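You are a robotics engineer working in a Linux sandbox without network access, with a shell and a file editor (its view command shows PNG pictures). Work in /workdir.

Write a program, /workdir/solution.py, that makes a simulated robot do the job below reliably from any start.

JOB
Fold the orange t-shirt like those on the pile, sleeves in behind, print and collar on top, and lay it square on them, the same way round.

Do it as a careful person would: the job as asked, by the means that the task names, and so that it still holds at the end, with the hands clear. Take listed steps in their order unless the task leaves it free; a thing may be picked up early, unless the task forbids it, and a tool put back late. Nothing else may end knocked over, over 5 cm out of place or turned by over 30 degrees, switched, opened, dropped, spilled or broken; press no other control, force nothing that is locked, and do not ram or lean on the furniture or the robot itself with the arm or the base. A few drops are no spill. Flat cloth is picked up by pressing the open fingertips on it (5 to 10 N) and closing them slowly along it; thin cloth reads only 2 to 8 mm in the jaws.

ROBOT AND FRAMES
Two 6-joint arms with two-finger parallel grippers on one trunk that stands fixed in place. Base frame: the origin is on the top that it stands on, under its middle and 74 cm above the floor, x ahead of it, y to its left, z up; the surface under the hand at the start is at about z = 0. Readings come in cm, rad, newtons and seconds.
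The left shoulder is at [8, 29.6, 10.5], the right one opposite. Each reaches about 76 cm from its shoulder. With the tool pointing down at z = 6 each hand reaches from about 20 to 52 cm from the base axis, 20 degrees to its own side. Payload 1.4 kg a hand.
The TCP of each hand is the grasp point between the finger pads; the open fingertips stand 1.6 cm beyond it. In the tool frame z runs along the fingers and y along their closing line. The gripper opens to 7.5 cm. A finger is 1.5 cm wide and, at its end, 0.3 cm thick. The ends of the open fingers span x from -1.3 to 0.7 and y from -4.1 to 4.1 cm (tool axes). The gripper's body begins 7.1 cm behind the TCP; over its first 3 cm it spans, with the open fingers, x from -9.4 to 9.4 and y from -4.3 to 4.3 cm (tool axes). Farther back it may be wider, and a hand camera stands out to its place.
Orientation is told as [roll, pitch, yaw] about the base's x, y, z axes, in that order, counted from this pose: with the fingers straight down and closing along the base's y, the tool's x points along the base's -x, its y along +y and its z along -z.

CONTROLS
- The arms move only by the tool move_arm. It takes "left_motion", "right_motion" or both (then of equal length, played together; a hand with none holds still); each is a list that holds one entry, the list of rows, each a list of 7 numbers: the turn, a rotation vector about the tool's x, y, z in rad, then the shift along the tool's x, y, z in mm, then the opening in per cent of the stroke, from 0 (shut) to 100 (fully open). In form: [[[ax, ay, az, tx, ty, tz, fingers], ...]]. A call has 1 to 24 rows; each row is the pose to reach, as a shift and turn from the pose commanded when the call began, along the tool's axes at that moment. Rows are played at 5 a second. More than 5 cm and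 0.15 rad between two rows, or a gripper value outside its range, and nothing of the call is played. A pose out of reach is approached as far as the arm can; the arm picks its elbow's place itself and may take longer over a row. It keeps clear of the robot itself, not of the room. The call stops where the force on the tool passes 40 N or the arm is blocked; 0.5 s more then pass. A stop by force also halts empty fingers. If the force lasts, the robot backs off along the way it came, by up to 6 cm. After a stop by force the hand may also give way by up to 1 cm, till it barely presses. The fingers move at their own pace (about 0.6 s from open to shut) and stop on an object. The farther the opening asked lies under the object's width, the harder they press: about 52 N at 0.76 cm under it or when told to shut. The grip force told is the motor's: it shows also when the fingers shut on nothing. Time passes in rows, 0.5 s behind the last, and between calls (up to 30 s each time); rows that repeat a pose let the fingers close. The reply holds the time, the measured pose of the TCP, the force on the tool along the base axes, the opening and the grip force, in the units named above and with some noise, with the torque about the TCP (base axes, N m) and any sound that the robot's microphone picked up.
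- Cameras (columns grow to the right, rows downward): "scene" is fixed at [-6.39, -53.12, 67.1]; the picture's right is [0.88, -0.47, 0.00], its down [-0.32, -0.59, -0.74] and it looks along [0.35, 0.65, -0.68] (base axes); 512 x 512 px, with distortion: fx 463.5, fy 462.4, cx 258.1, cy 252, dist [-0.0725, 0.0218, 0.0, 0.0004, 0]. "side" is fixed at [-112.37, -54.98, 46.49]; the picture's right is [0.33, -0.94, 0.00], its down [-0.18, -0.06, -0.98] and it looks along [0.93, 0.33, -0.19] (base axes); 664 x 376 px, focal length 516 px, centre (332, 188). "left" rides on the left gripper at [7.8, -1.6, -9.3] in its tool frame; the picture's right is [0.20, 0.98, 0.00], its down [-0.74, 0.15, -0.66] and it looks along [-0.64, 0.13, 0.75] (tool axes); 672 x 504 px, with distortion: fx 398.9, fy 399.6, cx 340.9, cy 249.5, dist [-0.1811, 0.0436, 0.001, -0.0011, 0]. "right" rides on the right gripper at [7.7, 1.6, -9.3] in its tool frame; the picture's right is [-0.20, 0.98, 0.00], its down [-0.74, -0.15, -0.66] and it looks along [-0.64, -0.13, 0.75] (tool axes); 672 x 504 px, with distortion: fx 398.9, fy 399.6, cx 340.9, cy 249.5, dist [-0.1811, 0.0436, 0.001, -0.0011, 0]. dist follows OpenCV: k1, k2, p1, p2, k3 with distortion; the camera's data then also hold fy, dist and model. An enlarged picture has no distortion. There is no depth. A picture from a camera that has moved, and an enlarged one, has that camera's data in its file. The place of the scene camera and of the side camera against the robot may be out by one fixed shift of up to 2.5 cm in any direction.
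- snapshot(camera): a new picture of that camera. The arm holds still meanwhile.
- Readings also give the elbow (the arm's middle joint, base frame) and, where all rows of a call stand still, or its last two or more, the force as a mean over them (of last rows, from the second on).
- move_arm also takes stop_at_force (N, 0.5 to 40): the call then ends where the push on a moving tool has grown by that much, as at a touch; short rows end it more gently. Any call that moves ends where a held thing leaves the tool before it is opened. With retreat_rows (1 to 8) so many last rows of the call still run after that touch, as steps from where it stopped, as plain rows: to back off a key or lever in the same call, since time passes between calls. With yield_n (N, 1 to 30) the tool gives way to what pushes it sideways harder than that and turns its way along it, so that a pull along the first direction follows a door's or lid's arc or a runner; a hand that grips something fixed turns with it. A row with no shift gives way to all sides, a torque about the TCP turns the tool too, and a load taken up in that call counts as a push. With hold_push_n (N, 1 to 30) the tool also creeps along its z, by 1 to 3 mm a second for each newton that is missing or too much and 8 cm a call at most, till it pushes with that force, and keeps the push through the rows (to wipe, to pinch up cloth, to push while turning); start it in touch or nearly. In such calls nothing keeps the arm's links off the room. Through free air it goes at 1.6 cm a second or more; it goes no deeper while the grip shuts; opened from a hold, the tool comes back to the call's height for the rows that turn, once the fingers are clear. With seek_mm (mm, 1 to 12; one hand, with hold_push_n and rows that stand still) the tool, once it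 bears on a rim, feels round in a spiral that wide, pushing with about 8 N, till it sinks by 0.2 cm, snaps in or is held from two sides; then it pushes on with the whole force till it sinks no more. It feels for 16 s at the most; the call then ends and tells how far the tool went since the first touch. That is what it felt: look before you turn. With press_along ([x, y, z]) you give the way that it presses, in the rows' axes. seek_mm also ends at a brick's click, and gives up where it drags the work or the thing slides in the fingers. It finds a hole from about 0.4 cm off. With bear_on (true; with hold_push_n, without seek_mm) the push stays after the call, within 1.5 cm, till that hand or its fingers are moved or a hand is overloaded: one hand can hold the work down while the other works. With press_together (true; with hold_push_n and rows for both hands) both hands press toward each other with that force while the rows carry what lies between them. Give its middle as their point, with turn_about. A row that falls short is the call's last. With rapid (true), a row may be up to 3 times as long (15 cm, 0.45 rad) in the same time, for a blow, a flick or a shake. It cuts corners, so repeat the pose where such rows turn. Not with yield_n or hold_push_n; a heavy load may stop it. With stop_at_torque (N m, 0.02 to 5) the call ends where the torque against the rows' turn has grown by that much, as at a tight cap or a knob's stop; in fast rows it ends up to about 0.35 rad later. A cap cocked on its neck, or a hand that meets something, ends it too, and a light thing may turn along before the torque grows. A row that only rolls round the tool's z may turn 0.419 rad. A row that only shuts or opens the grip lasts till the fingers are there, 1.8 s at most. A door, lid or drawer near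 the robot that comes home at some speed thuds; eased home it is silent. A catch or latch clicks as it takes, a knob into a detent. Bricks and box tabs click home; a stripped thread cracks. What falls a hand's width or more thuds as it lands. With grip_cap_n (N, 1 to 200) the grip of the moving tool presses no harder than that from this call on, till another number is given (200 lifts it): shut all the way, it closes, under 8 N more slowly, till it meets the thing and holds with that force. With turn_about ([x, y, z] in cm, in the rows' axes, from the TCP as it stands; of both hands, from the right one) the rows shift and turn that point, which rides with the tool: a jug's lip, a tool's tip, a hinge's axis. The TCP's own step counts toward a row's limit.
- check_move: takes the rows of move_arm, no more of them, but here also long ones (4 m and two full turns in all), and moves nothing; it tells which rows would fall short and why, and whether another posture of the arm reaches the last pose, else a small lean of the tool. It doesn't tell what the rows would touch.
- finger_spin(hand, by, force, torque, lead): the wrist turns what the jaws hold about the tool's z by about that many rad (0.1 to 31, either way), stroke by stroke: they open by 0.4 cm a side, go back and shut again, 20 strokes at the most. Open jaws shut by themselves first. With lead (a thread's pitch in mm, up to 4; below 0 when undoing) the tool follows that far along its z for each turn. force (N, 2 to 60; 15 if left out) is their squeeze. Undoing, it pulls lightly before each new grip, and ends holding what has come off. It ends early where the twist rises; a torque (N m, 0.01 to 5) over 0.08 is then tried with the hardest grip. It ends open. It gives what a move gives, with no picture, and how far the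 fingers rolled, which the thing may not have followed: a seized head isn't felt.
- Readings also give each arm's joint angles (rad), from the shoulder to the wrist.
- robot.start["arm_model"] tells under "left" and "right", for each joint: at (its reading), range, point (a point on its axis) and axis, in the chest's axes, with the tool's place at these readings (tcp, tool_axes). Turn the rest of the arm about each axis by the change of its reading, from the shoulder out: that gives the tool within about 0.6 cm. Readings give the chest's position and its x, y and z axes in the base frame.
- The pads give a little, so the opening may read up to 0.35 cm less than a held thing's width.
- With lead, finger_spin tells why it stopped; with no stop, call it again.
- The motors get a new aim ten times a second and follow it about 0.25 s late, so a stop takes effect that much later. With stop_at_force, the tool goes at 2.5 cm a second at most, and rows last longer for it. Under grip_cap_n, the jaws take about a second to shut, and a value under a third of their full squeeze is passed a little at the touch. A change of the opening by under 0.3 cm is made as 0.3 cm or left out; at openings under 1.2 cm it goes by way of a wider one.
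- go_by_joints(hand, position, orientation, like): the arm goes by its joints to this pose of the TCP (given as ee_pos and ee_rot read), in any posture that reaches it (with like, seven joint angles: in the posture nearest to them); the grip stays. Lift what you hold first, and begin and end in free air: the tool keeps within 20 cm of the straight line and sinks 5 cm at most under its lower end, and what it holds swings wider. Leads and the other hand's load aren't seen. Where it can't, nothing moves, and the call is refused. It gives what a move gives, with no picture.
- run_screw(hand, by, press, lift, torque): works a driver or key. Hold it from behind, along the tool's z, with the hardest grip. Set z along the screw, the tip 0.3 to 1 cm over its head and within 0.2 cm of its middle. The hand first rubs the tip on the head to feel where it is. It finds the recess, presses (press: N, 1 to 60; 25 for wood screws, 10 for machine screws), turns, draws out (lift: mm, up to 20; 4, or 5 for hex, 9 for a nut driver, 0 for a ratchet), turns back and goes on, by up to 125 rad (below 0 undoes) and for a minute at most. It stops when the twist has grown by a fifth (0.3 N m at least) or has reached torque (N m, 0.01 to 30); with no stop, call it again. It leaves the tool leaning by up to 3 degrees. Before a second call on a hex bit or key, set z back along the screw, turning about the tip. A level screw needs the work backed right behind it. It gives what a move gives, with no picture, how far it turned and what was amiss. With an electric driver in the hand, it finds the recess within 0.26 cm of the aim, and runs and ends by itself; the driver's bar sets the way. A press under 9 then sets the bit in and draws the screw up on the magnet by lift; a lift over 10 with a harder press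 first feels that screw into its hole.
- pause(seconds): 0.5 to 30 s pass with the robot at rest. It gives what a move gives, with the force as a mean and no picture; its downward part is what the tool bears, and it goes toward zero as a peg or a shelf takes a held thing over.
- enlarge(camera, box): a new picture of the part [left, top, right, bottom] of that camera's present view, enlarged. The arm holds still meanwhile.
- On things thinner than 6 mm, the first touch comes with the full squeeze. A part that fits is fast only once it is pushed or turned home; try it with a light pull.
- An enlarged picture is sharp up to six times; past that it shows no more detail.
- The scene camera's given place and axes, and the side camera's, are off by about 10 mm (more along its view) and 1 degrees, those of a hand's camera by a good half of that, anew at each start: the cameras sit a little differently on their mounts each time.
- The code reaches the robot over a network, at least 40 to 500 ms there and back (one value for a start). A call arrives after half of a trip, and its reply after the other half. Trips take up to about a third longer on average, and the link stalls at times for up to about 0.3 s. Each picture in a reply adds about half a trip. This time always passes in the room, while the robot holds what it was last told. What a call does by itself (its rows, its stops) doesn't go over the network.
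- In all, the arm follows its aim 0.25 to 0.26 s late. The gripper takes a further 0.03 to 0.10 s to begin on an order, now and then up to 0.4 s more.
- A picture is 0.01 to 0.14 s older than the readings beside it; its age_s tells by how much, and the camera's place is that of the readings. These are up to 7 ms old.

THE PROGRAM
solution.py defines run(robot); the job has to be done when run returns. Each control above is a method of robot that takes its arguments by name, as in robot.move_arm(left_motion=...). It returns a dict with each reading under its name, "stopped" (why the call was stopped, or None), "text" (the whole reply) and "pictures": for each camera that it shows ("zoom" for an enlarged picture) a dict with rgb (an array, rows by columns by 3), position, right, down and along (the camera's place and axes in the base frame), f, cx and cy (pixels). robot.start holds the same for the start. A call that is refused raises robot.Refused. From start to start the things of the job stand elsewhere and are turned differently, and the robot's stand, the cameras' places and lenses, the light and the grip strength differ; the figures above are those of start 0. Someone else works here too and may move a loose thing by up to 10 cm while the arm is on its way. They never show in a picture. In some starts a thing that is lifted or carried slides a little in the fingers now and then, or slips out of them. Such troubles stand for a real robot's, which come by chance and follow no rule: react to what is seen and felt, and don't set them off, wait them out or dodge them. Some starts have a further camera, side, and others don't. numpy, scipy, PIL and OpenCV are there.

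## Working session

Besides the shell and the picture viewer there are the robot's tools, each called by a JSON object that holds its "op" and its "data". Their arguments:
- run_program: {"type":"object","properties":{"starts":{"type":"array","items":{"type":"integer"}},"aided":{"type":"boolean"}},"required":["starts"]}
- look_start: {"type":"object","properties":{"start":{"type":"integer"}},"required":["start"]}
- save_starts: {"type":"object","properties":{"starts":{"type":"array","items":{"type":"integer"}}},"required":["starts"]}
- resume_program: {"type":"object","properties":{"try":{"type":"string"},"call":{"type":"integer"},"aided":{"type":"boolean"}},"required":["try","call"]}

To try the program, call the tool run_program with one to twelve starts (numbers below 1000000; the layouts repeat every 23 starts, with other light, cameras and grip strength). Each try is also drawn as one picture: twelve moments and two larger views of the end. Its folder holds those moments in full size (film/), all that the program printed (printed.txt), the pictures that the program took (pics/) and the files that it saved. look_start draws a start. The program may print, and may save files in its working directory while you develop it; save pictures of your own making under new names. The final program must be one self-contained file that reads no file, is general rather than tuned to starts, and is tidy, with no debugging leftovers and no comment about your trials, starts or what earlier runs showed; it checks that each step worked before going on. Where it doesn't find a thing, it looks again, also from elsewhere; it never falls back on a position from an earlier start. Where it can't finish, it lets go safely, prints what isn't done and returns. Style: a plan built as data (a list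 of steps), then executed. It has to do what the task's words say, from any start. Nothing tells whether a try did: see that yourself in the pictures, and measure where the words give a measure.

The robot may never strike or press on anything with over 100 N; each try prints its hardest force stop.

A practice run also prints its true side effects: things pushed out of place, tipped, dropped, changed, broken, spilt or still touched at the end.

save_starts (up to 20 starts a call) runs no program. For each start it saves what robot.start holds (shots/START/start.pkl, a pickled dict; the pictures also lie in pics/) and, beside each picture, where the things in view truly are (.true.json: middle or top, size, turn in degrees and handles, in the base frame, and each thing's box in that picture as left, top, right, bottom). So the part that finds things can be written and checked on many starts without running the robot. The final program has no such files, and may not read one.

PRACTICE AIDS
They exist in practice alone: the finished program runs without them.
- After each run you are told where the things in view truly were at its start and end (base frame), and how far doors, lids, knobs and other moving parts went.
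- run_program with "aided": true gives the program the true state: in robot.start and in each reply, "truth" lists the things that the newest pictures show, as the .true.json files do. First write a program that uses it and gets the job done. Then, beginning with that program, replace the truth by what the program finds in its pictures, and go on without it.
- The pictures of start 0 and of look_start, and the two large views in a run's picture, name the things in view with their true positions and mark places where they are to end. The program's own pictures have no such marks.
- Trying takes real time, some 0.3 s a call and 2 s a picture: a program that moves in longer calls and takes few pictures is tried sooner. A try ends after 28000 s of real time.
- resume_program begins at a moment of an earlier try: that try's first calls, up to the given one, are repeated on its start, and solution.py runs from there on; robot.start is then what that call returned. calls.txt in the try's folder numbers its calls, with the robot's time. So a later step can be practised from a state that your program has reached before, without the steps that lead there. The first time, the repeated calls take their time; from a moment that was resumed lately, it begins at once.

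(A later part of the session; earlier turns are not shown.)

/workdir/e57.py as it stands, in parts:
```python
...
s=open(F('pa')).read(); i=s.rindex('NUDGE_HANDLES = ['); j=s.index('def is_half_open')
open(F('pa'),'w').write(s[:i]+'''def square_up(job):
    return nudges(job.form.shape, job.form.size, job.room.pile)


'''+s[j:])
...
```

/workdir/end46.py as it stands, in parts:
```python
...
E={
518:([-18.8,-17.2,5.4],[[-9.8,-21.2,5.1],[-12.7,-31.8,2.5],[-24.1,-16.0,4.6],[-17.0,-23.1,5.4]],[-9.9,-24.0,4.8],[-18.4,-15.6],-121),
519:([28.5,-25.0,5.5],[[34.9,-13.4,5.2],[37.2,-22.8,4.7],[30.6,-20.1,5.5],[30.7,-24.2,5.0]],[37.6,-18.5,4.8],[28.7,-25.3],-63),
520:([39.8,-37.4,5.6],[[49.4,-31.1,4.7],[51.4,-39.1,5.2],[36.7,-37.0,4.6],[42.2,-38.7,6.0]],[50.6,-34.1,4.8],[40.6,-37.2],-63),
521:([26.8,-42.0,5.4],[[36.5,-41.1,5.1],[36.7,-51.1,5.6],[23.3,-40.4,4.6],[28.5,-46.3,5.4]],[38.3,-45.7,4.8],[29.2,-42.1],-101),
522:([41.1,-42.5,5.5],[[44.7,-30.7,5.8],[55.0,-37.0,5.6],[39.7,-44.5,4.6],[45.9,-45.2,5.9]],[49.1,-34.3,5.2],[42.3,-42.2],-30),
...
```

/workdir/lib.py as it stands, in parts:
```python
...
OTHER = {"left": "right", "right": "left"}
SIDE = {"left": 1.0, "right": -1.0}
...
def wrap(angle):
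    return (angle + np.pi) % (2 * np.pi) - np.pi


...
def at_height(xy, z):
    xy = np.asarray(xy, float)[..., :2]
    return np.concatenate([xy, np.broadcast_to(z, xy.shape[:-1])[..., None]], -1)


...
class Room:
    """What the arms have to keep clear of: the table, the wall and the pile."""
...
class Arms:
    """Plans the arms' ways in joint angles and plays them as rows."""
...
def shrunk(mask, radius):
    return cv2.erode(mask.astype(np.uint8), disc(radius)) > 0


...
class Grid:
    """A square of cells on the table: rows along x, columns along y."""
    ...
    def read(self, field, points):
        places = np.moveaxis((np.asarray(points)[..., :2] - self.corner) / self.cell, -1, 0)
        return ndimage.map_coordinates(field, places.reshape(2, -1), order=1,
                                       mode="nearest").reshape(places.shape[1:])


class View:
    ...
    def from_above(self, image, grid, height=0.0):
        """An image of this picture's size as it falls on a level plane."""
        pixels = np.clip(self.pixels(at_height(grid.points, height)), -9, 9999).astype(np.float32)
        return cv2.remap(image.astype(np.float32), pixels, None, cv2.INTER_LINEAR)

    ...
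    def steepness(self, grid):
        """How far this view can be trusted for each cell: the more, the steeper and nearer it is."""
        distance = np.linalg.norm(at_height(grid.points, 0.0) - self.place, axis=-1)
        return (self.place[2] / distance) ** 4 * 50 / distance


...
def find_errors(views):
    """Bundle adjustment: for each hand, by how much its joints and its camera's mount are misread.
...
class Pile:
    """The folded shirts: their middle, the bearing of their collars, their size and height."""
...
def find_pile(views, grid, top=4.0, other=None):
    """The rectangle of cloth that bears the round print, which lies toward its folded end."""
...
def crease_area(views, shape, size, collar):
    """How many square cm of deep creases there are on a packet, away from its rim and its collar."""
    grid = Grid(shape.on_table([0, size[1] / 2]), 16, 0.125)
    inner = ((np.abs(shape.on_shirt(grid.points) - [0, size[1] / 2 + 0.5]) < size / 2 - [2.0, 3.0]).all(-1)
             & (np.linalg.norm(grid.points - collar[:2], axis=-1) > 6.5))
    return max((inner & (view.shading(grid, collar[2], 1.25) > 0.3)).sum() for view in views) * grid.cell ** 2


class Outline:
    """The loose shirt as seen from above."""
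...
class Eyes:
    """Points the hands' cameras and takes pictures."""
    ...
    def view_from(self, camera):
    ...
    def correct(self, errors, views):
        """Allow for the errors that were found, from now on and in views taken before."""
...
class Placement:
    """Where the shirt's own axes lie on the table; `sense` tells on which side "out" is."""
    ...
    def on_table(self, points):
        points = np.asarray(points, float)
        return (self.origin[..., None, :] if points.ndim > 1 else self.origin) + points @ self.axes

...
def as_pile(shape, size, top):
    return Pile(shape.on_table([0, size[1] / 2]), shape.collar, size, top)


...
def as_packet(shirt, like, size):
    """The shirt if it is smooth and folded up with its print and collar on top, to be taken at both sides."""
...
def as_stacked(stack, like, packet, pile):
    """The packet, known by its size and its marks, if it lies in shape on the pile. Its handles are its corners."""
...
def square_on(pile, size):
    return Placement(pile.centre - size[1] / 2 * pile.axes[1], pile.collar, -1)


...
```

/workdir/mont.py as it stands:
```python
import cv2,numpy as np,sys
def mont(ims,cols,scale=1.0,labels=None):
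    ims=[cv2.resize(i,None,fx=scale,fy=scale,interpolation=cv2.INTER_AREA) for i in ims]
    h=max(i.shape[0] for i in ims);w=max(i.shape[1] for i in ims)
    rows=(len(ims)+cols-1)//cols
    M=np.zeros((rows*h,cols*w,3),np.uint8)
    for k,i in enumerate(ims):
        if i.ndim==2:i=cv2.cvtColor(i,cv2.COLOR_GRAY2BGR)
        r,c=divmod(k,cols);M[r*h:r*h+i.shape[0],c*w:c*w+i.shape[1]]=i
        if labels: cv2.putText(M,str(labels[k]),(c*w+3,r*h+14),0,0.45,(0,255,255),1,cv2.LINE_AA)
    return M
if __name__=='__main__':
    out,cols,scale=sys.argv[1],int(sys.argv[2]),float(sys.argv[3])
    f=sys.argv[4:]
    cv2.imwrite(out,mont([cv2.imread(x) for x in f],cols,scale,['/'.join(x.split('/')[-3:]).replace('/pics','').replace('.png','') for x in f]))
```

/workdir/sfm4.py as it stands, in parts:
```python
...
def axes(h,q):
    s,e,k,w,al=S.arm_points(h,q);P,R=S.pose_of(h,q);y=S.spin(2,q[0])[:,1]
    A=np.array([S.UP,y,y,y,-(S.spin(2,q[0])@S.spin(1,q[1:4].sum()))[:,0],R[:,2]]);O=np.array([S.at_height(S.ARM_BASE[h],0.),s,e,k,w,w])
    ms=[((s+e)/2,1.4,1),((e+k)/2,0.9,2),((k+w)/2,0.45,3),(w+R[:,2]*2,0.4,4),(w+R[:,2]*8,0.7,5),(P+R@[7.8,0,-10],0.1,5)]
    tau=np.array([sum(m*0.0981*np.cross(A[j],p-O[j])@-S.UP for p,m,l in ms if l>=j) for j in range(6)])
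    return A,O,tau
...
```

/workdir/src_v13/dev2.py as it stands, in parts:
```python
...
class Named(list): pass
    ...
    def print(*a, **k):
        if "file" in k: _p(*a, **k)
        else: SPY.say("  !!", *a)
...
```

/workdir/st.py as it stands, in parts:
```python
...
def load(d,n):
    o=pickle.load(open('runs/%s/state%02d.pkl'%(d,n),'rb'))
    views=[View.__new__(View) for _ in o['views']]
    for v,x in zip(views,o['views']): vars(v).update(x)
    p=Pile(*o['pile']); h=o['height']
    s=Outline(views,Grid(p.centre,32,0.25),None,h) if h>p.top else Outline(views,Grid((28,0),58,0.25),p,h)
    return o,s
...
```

View /workdir/v/m_a.png

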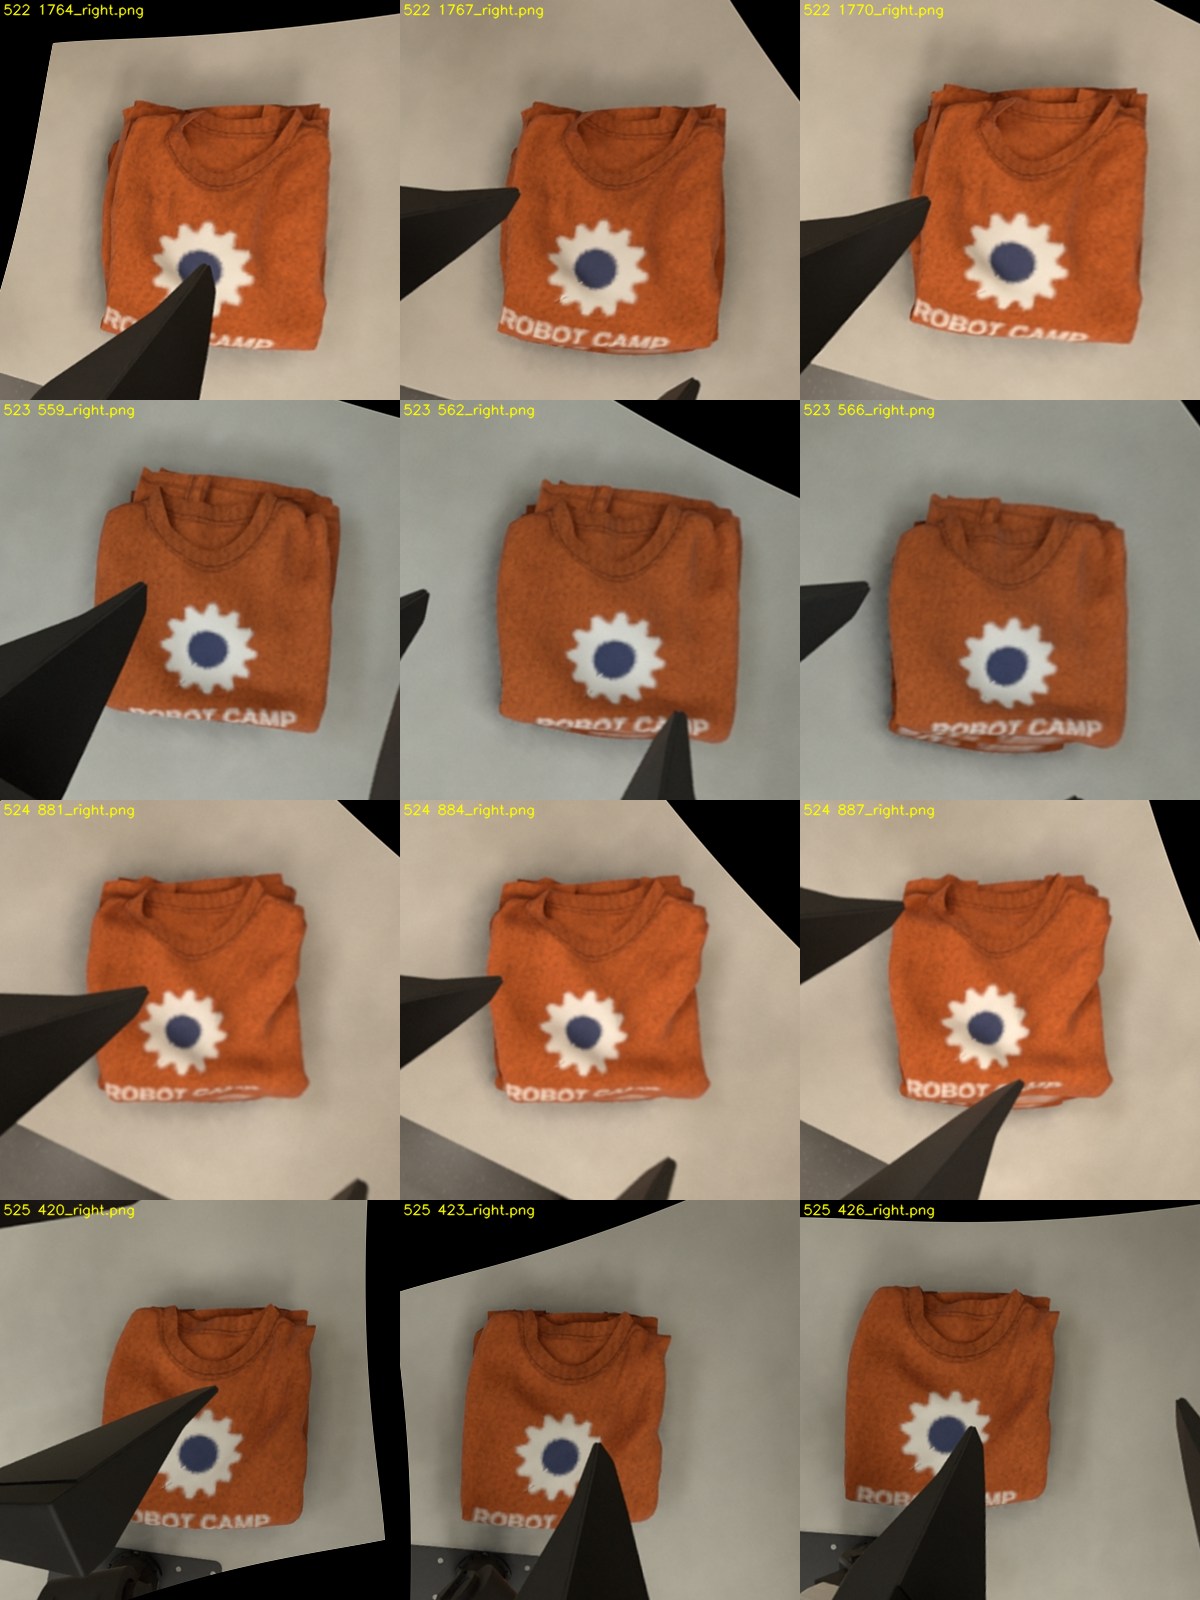

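View /workdir/v/m_b.png

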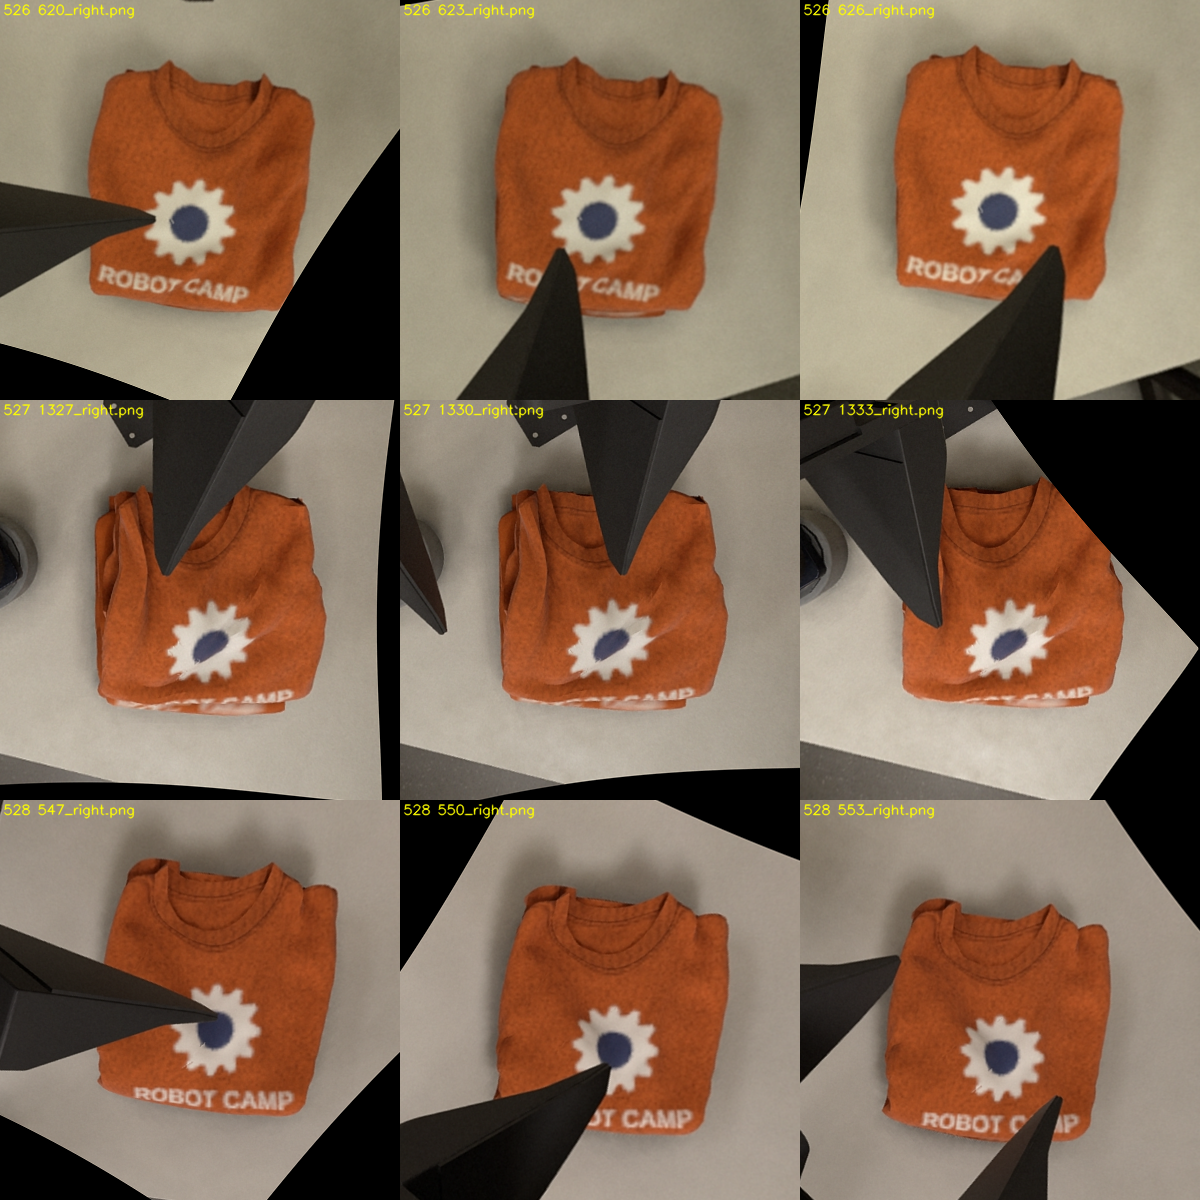

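```bash
cd /workdir && ls runs/046_start525/pics/*.png | xargs -n1 basename | sort -n | tr '\n' ' ' | sed 's/.png//g'; echo; head -12 runs/046_start525/calls.txt; python - <<'EOF'
import json,glob
for f in sorted(glob.glob('/workdir/shots/0/pics/*.true.json'))[:1]: print(open(f).read()[:1500])
EOF
grep -h "pile \[" runs/045_start5*/brief.txt | head -14; grep -h "TRUE corners" runs/045_start5*/brief.txt | cut -c1-130 | head -20
```

```text
000_left 000_right 000_scene 000_side 002_scene 003_left 004_right 007_left 008_right 012_left 013_right 017_left 018_right 021_left 025_left 028_left 032_left 035_left 039_left 042_left 046_right 049_right 053_right 056_right 060_right 063_right 067_right 071_right 074_right 078_right 081_right 085_right 088_left 089_right 106_left 107_right 123_left 124_right 137_left 138_right 154_left 155_right 159_left 160_right 176_left 177_right 181_left 182_right 185_left 186_right 205_left 206_right 209_left 210_right 225_left 226_right 239_left 240_right 257_left 258_right 261_left 262_right 265_left 266_right 284_left 285_right 298_left 299_right 302_left 303_right 316_left 317_right 332_left 333_right 337_right 340_right 343_right 354_left 355_right 359_right 362_right 365_right 377_left 378_right 381_right 384_right 387_right 401_right 404_right 407_right 420_right 423_right 426_right 
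1 1.4 s pause
2 1.5 s snapshot
3 1.6 s snapshot
4 1.7 s snapshot
5 3.3 s move_arm
6 4.5 s pause
7 4.5 s snapshot
8 4.6 s snapshot
9 6.6 s move_arm
10 7.8 s pause
11 7.8 s snapshot
12 8.0 s snapshot
{"time_s": 0.0, "things": [{"name": "orange t-shirt", "centre": [16.4, -9.9, 2.6], "corners": [[23.4, -23.7, 1.6], [23.1, -3.2, 2.2], [13.4, 4.2, 0.2], [3.8, -12.7, 0.8]], "top_z": 8.0, "own_corners": [[12.0, -12.3, 0.2], [17.9, -10.2, 2.7], [4.0, -11.7, 0.2], [21.2, -17.2, 0.1]], "lies_open": 0.2, "neck": [13.4, 2.3, 0.3]}, {"name": "folded orange t-shirt", "centre": [40.2, -42.7, 3.1], "size": [21.5, 24.4, 2.1], "yaw": -52.0, "tilt": 0, "foot_top_z": [2.1, 4.1]}, {"name": "folded orange t-shirt", "centre": [40.2, -43.0, 1.0], "size": [21.5, 24.4, 2.1], "yaw": -54.0, "tilt": 0, "foot_top_z": [-0.2, 2.2]}]}
   pile [ 39.3 -43. ] -55.5 [20.8 22.7] 4.0 true
   pile [ 39.5 -43. ] -54.5 [20.4 22.5] 4.0 true
   pile [ 39.5 -43. ] -56.0 [20.5 22.2] 4.0 true
   pile [-19.7 -19.8] -106.0 [20.6 22.1] 4.0 true
   pile [-19.7 -19.7] -108.5 [20.4 22. ] 4.0 true
   pile [-19.7 -19.7] -107.5 [20.5 22.1] 4.0 true
   pile [ 23.1 -52.4] -107.0 [20.6 21.9] 4.0 true
   pile [ 23.1 -52.4] -105.5 [20.3 21.8] 4.0 true
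   pile [ 42.9 -31.6] -38.5 [20.5 22.4] 4.0 true
   pile [ 29.2 -49.5] -86.0 [20.3 22. ] 4.0 true
   pile [ 29.3 -49.3] -85.0 [20.1 22.1] 4.0 true
   pile [ 43.4 -29.4] -63.5 [20. 22.] 4.0 true
   pile [ 43.3 -29.2] -66.0 [20.2 22. ] 4.0 true
   pile [ 43.2 -29.4] -64.5 [20.  22.4] 4.0 true
```

{"op": "save_starts", "data": {"starts": [518,519,520,521,522,523,524,525,526,527,528]}}

```text
shots/518: start.pkl, pics/000_scene.true.json, pics/000_right.true.json, pics/000_left.true.json, pics/000_side.true.json
shots/519: start.pkl, pics/000_scene.true.json, pics/000_right.true.json, pics/000_left.true.json, pics/000_side.true.json
shots/520: start.pkl, pics/000_scene.true.json, pics/000_right.true.json, pics/000_left.true.json, pics/000_side.true.json
shots/521: start.pkl, pics/000_scene.true.json, pics/000_right.true.json, pics/000_left.true.json, pics/000_side.true.json
shots/522: start.pkl, pics/000_scene.true.json, pics/000_right.true.json, pics/000_left.true.json, pics/000_side.true.json
shots/523: start.pkl, pics/000_scene.true.json, pics/000_right.true.json, pics/000_left.true.json, pics/000_side.true.json
shots/524: start.pkl, pics/000_scene.true.json, pics/000_right.true.json, pics/000_left.true.json, pics/000_side.true.json
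shots/525: start.pkl, pics/000_scene.true.json, pics/000_right.true.json, pics/000_left.true.json, pics/000_side.true.json
shots/526: start.pkl, pics/000_scene.true.json, pics/000_right.true.json, pics/000_left.true.json, pics/000_side.true.json
shots/527: start.pkl, pics/000_scene.true.json, pics/000_right.true.json, pics/000_left.true.json, pics/000_side.true.json
shots/528: start.pkl, pics/000_scene.true.json, pics/000_right.true.json, pics/000_left.true.json, pics/000_side.true.json
```

```bash
cd /workdir && export OMP_NUM_THREADS=1 && cat > rep.py <<'EOF'
# calibrated views of a clean run's pictures
import sys,glob,json,cv2,os,pickle,numpy as np,lib as S
class R:
    Refused=Exception
    def snapshot(s,camera): return {'pictures':{camera:s.pic}}
class Rep:
    def __init__(s,start):
        s.d=d=sorted(glob.glob('/workdir/runs/0*_start%d'%start))[-1]
        s.fs=sorted([f for f in glob.glob(d+'/pics/*.png') if 'left' in f or 'right' in f],key=lambda f:int(os.path.basename(f).split('_')[0]))
        s.r=R(); s.r.start=pickle.load(open('/workdir/shots/%d/start.pkl'%start,'rb')); s.arms=S.Arms(s.r,S.Room()); s.eyes=S.Eyes(s.r,s.arms)
        c='/workdir/cache/err%d.pkl'%start
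        if not os.path.exists(c): pickle.dump(S.find_errors([s.view(f) for f in s.fs[10:24]]),open(c,'wb'))
        e,s.misfit=pickle.load(open(c,'rb')); s.eyes.correct(e,[])
    def view(s,f):
        j=json.load(open(f[:-3]+'json')); j['rgb']=cv2.imread(f)[...,::-1].copy(); s.r.pic=j; h='left' if 'left' in f else 'right'
        o=S.OTHER[h]; mj=s.arms.measured_joints
        s.arms.measured_joints=lambda hand: np.array([1.5*S.SIDE[hand],-0.7,1.9,1.3,0,0])
        v=s.eyes.view_from(h); del s.arms.measured_joints; v.name=os.path.basename(f); return v
if __name__=='__main__':
    for a in sys.argv[1:]: print(a,Rep(int(a)).misfit,flush=True)
EOF
(python rep.py 518 519 520 521 522 523 & python rep.py 524 525 526 527 528; wait)
```

```text
518 0.5738381435039493
524 0.6481453783936526
519 0.6201548199911733
525 0.7945591122094585
520 0.6922357988831552
526 0.7372473105513606
521 0.4953784147433224
527 0.5161563474188349
522 0.6836480194907681
528 1.0781675030687794
523 0.8699740490212812
```

```bash
cd /workdir && export OMP_NUM_THREADS=1 && cat > fin2.py <<'EOF'
from rep import *
from mont import mont
from end46 import E
np.set_printoptions(precision=1,suppress=True,linewidth=200)
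def groups(r):
    n=[int(os.path.basename(f).split('_')[0]) for f in r.fs]; out=[]; i=len(n)-1
    while i>30:
        if n[i]-n[i-1]==1: out.append(('pair',r.fs[i-1:i+1])); i-=2
        else: out.append(('close',r.fs[i-2:i+1])); i-=3
    return out[::-1]
def top(views,c,ax,h,R=16,cell=0.08,rects=()):
    u=np.arange(-R,R,cell); G=np.stack(np.meshgrid(u,-u),-1); g=S.Grid((0,0),1,1); g.points=G@ax+c; acc=0; ws=1e-14
    for v in views:
        w=(v.steepness(g)**8*(v.from_above(S.shrunk(v.clear,2),g,h)>0.99))[...,None]; acc=acc+w*v.from_above(v.rgb,g,h); ws=ws+w
    im=np.ascontiguousarray((acc/ws)[...,::-1].astype(np.uint8))
    for P,col in rects:
        q=(P-c)@ax.T; cv2.polylines(im,[np.c_[(q[:,0]+R)/cell,(R-q[:,1])/cell].round().astype(np.int32)],True,col,1)
    return im
def load(s):
    r=Rep(s); g=groups(r); k=max(i for i,x in enumerate(g) if x[0]=='pair'); m,c,n,p,y=E[s]
    j=k
    while g[j-1][0]=='pair' and int(os.path.basename(g[j][1][0]).split('_')[0])-int(os.path.basename(g[j-1][1][1]).split('_')[0])<8: j-=1
    table=[r.view(f) for x in g[j:k+1] for f in x[1]]; sets=[[r.view(f) for f in x[1]] for x in g[k+1:]]
    rough=S.Pile(np.array(p),np.radians(y+90),np.array([20.5,22.3]),4.0)
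    o=S.Outline(table,S.Grid((28,0),58,0.25),rough,1.3)
    pk=[f for f in (S.as_packet(o,S.Placement((0,0),a,-1),rough.size+S.BULK) for a in np.arange(4)*np.pi/2) if f]
    pile=S.find_pile(sets[0],S.Grid(p,30,0.25),4.0,S.as_pile(pk[0].shape,pk[0].size,2.0) if pk else None)
    return o,(pk or [None])[0],pile,sets
if __name__=='__main__':
  for s in map(int,sys.argv[1:]):
    o,pk,pile,sets=load(s); B=lambda size:S.square_on(pile,size).on_table(S.CORNERS*size)
    print(s,'pile',pile.centre,'%.1f'%(np.degrees(pile.collar)-90),pile.size,'true',E[s][3:],'packet',pk and pk.size)
    rects=[(B(pile.size+S.BULK),(255,255,0)),(B(pile.size+S.BULK+5),(0,255,0))]
    ims=[top(o.views,o.centre,pk.shape.axes*[[-1],[1]] if pk else np.eye(2)[::-1]*[[-1],[1]],2.0),top(sets[0],pile.centre,pile.axes,3.3,rects=rects)]
    for vs in sets[1:]:
        st=S.Outline(vs,S.Grid(pile.centre,32,0.25),None,5.3); f=pk and S.as_stacked(st,S.square_on(pile,pk.size),pk,pile)
        rim=(st.rim-pile.centre)@pile.axes.T
        print('   extent',rim.min(0),rim.max(0),*(['size',f.size,'turn %.0f'%np.degrees(S.wrap(f.shape.collar-pile.collar)),'corner misses',*((f.handles-B(pile.size+S.BULK))@pile.axes.T),'marks',*f.marks,
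              'crease %.1f'%S.crease_area(vs,f.shape,f.size,S.at_height(f.shape.on_table(f.marks),6.5)[1])] if f else []))
        ims.append(top(vs,pile.centre,pile.axes,5.3,rects=rects))
    cv2.imwrite('v/e%d.png'%s,mont(ims[:2]+ims[2:][-2:]+[0*ims[0]]*(4-len(ims)),4,1.0,['%d table'%s,'pile','laid','nudged']))
EOF
(python fin2.py 518 519 520 521 522 523 >/tmp/a.txt 2>&1 & python fin2.py 524 525 526 527 528 >/tmp/b.txt 2>&1; wait); cat /tmp/a.txt /tmp/b.txt; python - <<'EOF'
import cv2,numpy as np
for n,L in (('a',[518,519,520,521]),('b',[522,523,524,525]),('c',[526,527,528])): cv2.imwrite('/workdir/v/m_%s.png'%n,np.concatenate([cv2.imread('/workdir/v/e%d.png'%s) for s in L]))
EOF
```

```text
518 pile [-19.3 -15.4] -122.5 [20.8 21.8] true ([-18.4, -15.6], -121) packet [21.  22.1]
   extent [-11.  -10.7] [13.8 14.3] size [20.6 21.8] turn 9 corner misses [4.1 5.4] [5.1 2.1] [1.7 0.9] [0.7 4.2] marks [-0.1  6.8] [-0.1 20.4] crease 0.0
   extent [-10.7 -11.4] [12.7 13.1] size [20.9 22.1] turn -2 corner misses [1.  1.3] [1.4 1.8] [2.  1.2] [1.5 0.6] marks [0.3 6.4] [ 0.1 20.4] crease 0.0
519 pile [ 29.1 -25.7] -65.0 [20.2 21.6] true ([28.7, -25.3], -63) packet [21.1 21.9]
   extent [-12.6 -11.8] [10.9 12.9] size [21.1 21.8] turn 4 corner misses [0.5 1.6] [0.1 0. ] [-1.5 -0.8] [-1.1  0.7] marks [-1.   7.7] [ 0.9 21.3] crease 2.2
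520 pile [ 39.4 -37.8] -68.5 [20.2 22.4] true ([40.6, -37.2], -63) packet [19.9 22.5]
   extent [-11.  -11.9] [10.  11.9] size [20.  22.3] turn -1 corner misses [-1.2  0.1] [-0.4  0.6] [ 0.1 -0.4] [-0.6 -0.9] marks [1.4 8.5] [ 0.8 22. ] crease 0.0
521 pile [ 28.4 -42.3] -105.0 [20.2 22.3] true ([29.2, -42.1], -101) packet [20.8 21.6]
   extent [-11.  -12.8] [11.4 11. ] size [20.8 21.4] turn 3 corner misses [0.5 1.2] [0.5 0.2] [-0.6 -1.7] [-0.5 -0.6] marks [0.7 6.3] [-1.4 20.1] crease 2.1
522 pile [ 39.9 -43.2] -35.0 [20.7 22.3] true ([42.3, -42.2], -30) packet [20.1 21.8]
   extent [-14.3 -11.5] [ 9.1 13.6] size [19.5 21.3] turn -14 corner misses [-7.1  0.9] [-4.8  5.6] [0.3 3.1] [-2.  -1.6] marks [1.5 6.1] [-0.2 19.9] crease 0.0
   extent [-11.6 -11.8] [ 9.4 12.1] size [20.  21.8] turn -1 corner misses [-1.8  1.2] [-0.6  1.7] [-0.1  0.2] [-1.3 -0.3] marks [1.1 6.2] [-0.4 20. ] crease 0.0
523 pile [ 50.6 -39. ] -37.0 [20.4 21.8] true ([52.3, -37.0], -30) packet [22.8 22.8]
   extent [-12.8 -11.3] [10.7 12.5] size [22.6 22.2] turn -2 corner misses [-0.7  1.1] [-2.4  1.8] [-1.7  1.3] [-0.1  0.7] marks [0.6 6.4] [ 1.3 20.3] crease 0.4
   extent [-11.9 -11.5] [11.9 12.3] size [22.3 22.5] turn 4 corner misses [1.4 1.5] [0.  0.1] [-1.3 -0.1] [-0.   1.3] marks [0.5 6.3] [ 1.1 20.1] crease 0.5
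524 pile [ 41.1 -38.9] -19.5 [20.5 22.4] true ([40.6, -39.6], -18) packet None
   extent [-12.4 -10.6] [10.4 13.2]
   extent [-11.3 -10.7] [11.8 12.6]
525 pile [ 28.3 -36. ] -87.0 [20.3 22. ] true ([26.4, -36.9], -84) packet [19.9 21.3]
   extent [-11.4 -12.2] [10.2 11.2] size [19.7 21.3] turn 1 corner misses [-1.5  0.8] [-0.4  0.3] [-1.  -1.3] [-2.  -0.8] marks [0.5 6.6] [-0.4 19.9] crease 0.0
   extent [-11.2 -11.8] [10.1 11.5] size [20.  21.2] turn 3 corner misses [-0.6  1.6] [0.3 0.5] [-0.9 -1.3] [-1.7 -0.2] marks [0.5 6.3] [-0.5 20. ] crease 0.0
526 pile [ 48.2 -44. ] -68.5 [20.3 22.1] true ([48.8, -43.2], -65) packet [20.6 22.9]
   extent [-12.6 -12.1] [ 9.9 13.2] size [20.6 22.8] turn 5 corner misses [-0.6  1.8] [-0.3 -0.1] [-2.4 -0.3] [-2.7  1.6] marks [0.8 8.3] [-0.6 22.2] crease 0.0
   extent [-11.4 -11.7] [10.8 12.7] size [20.8 22.7] turn 1 corner misses [0.1 0.5] [0.1 0. ] [-0.4 -0.2] [-0.4  0.3] marks [0.7 8.4] [-0.6 22. ] crease 0.0
527 pile [-15.3 -16.4] -122.5 [20.6 21.9] true ([-15.2, -16.7], -122) packet [20.7 21.7]
   extent [-10.3  -9.7] [13.3 13.2] size [20.7 21.2] turn 6 corner misses [2.6 3.7] [3.1 1.6] [ 1.  -0.1] [0.5 2. ] marks [0.2 6.4] [ 1.5 20.1] crease 3.1
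   extent [-10.3 -10. ] [12.6 12.5] size [20.9 21. ] turn 2 corner misses [1.1 2.2] [1.4 1.4] [ 0.6 -0.4] [0.3 0.4] marks [0.4 6.3] [ 1.5 19.7] crease 1.7
528 pile [ 37.5 -35.6] -46.0 [20.3 22.5] true ([39.0, -35.2], -42) packet [21.1 22.2]
   extent [-11.9 -11.9] [10.6 12.4] size [21.2 22. ] turn 4 corner misses [-0.   1.6] [-0.4  0.3] [-1.8 -1.1] [-1.4  0.2] marks [-0.8  7. ] [ 0.8 20.7] crease 0.0
```

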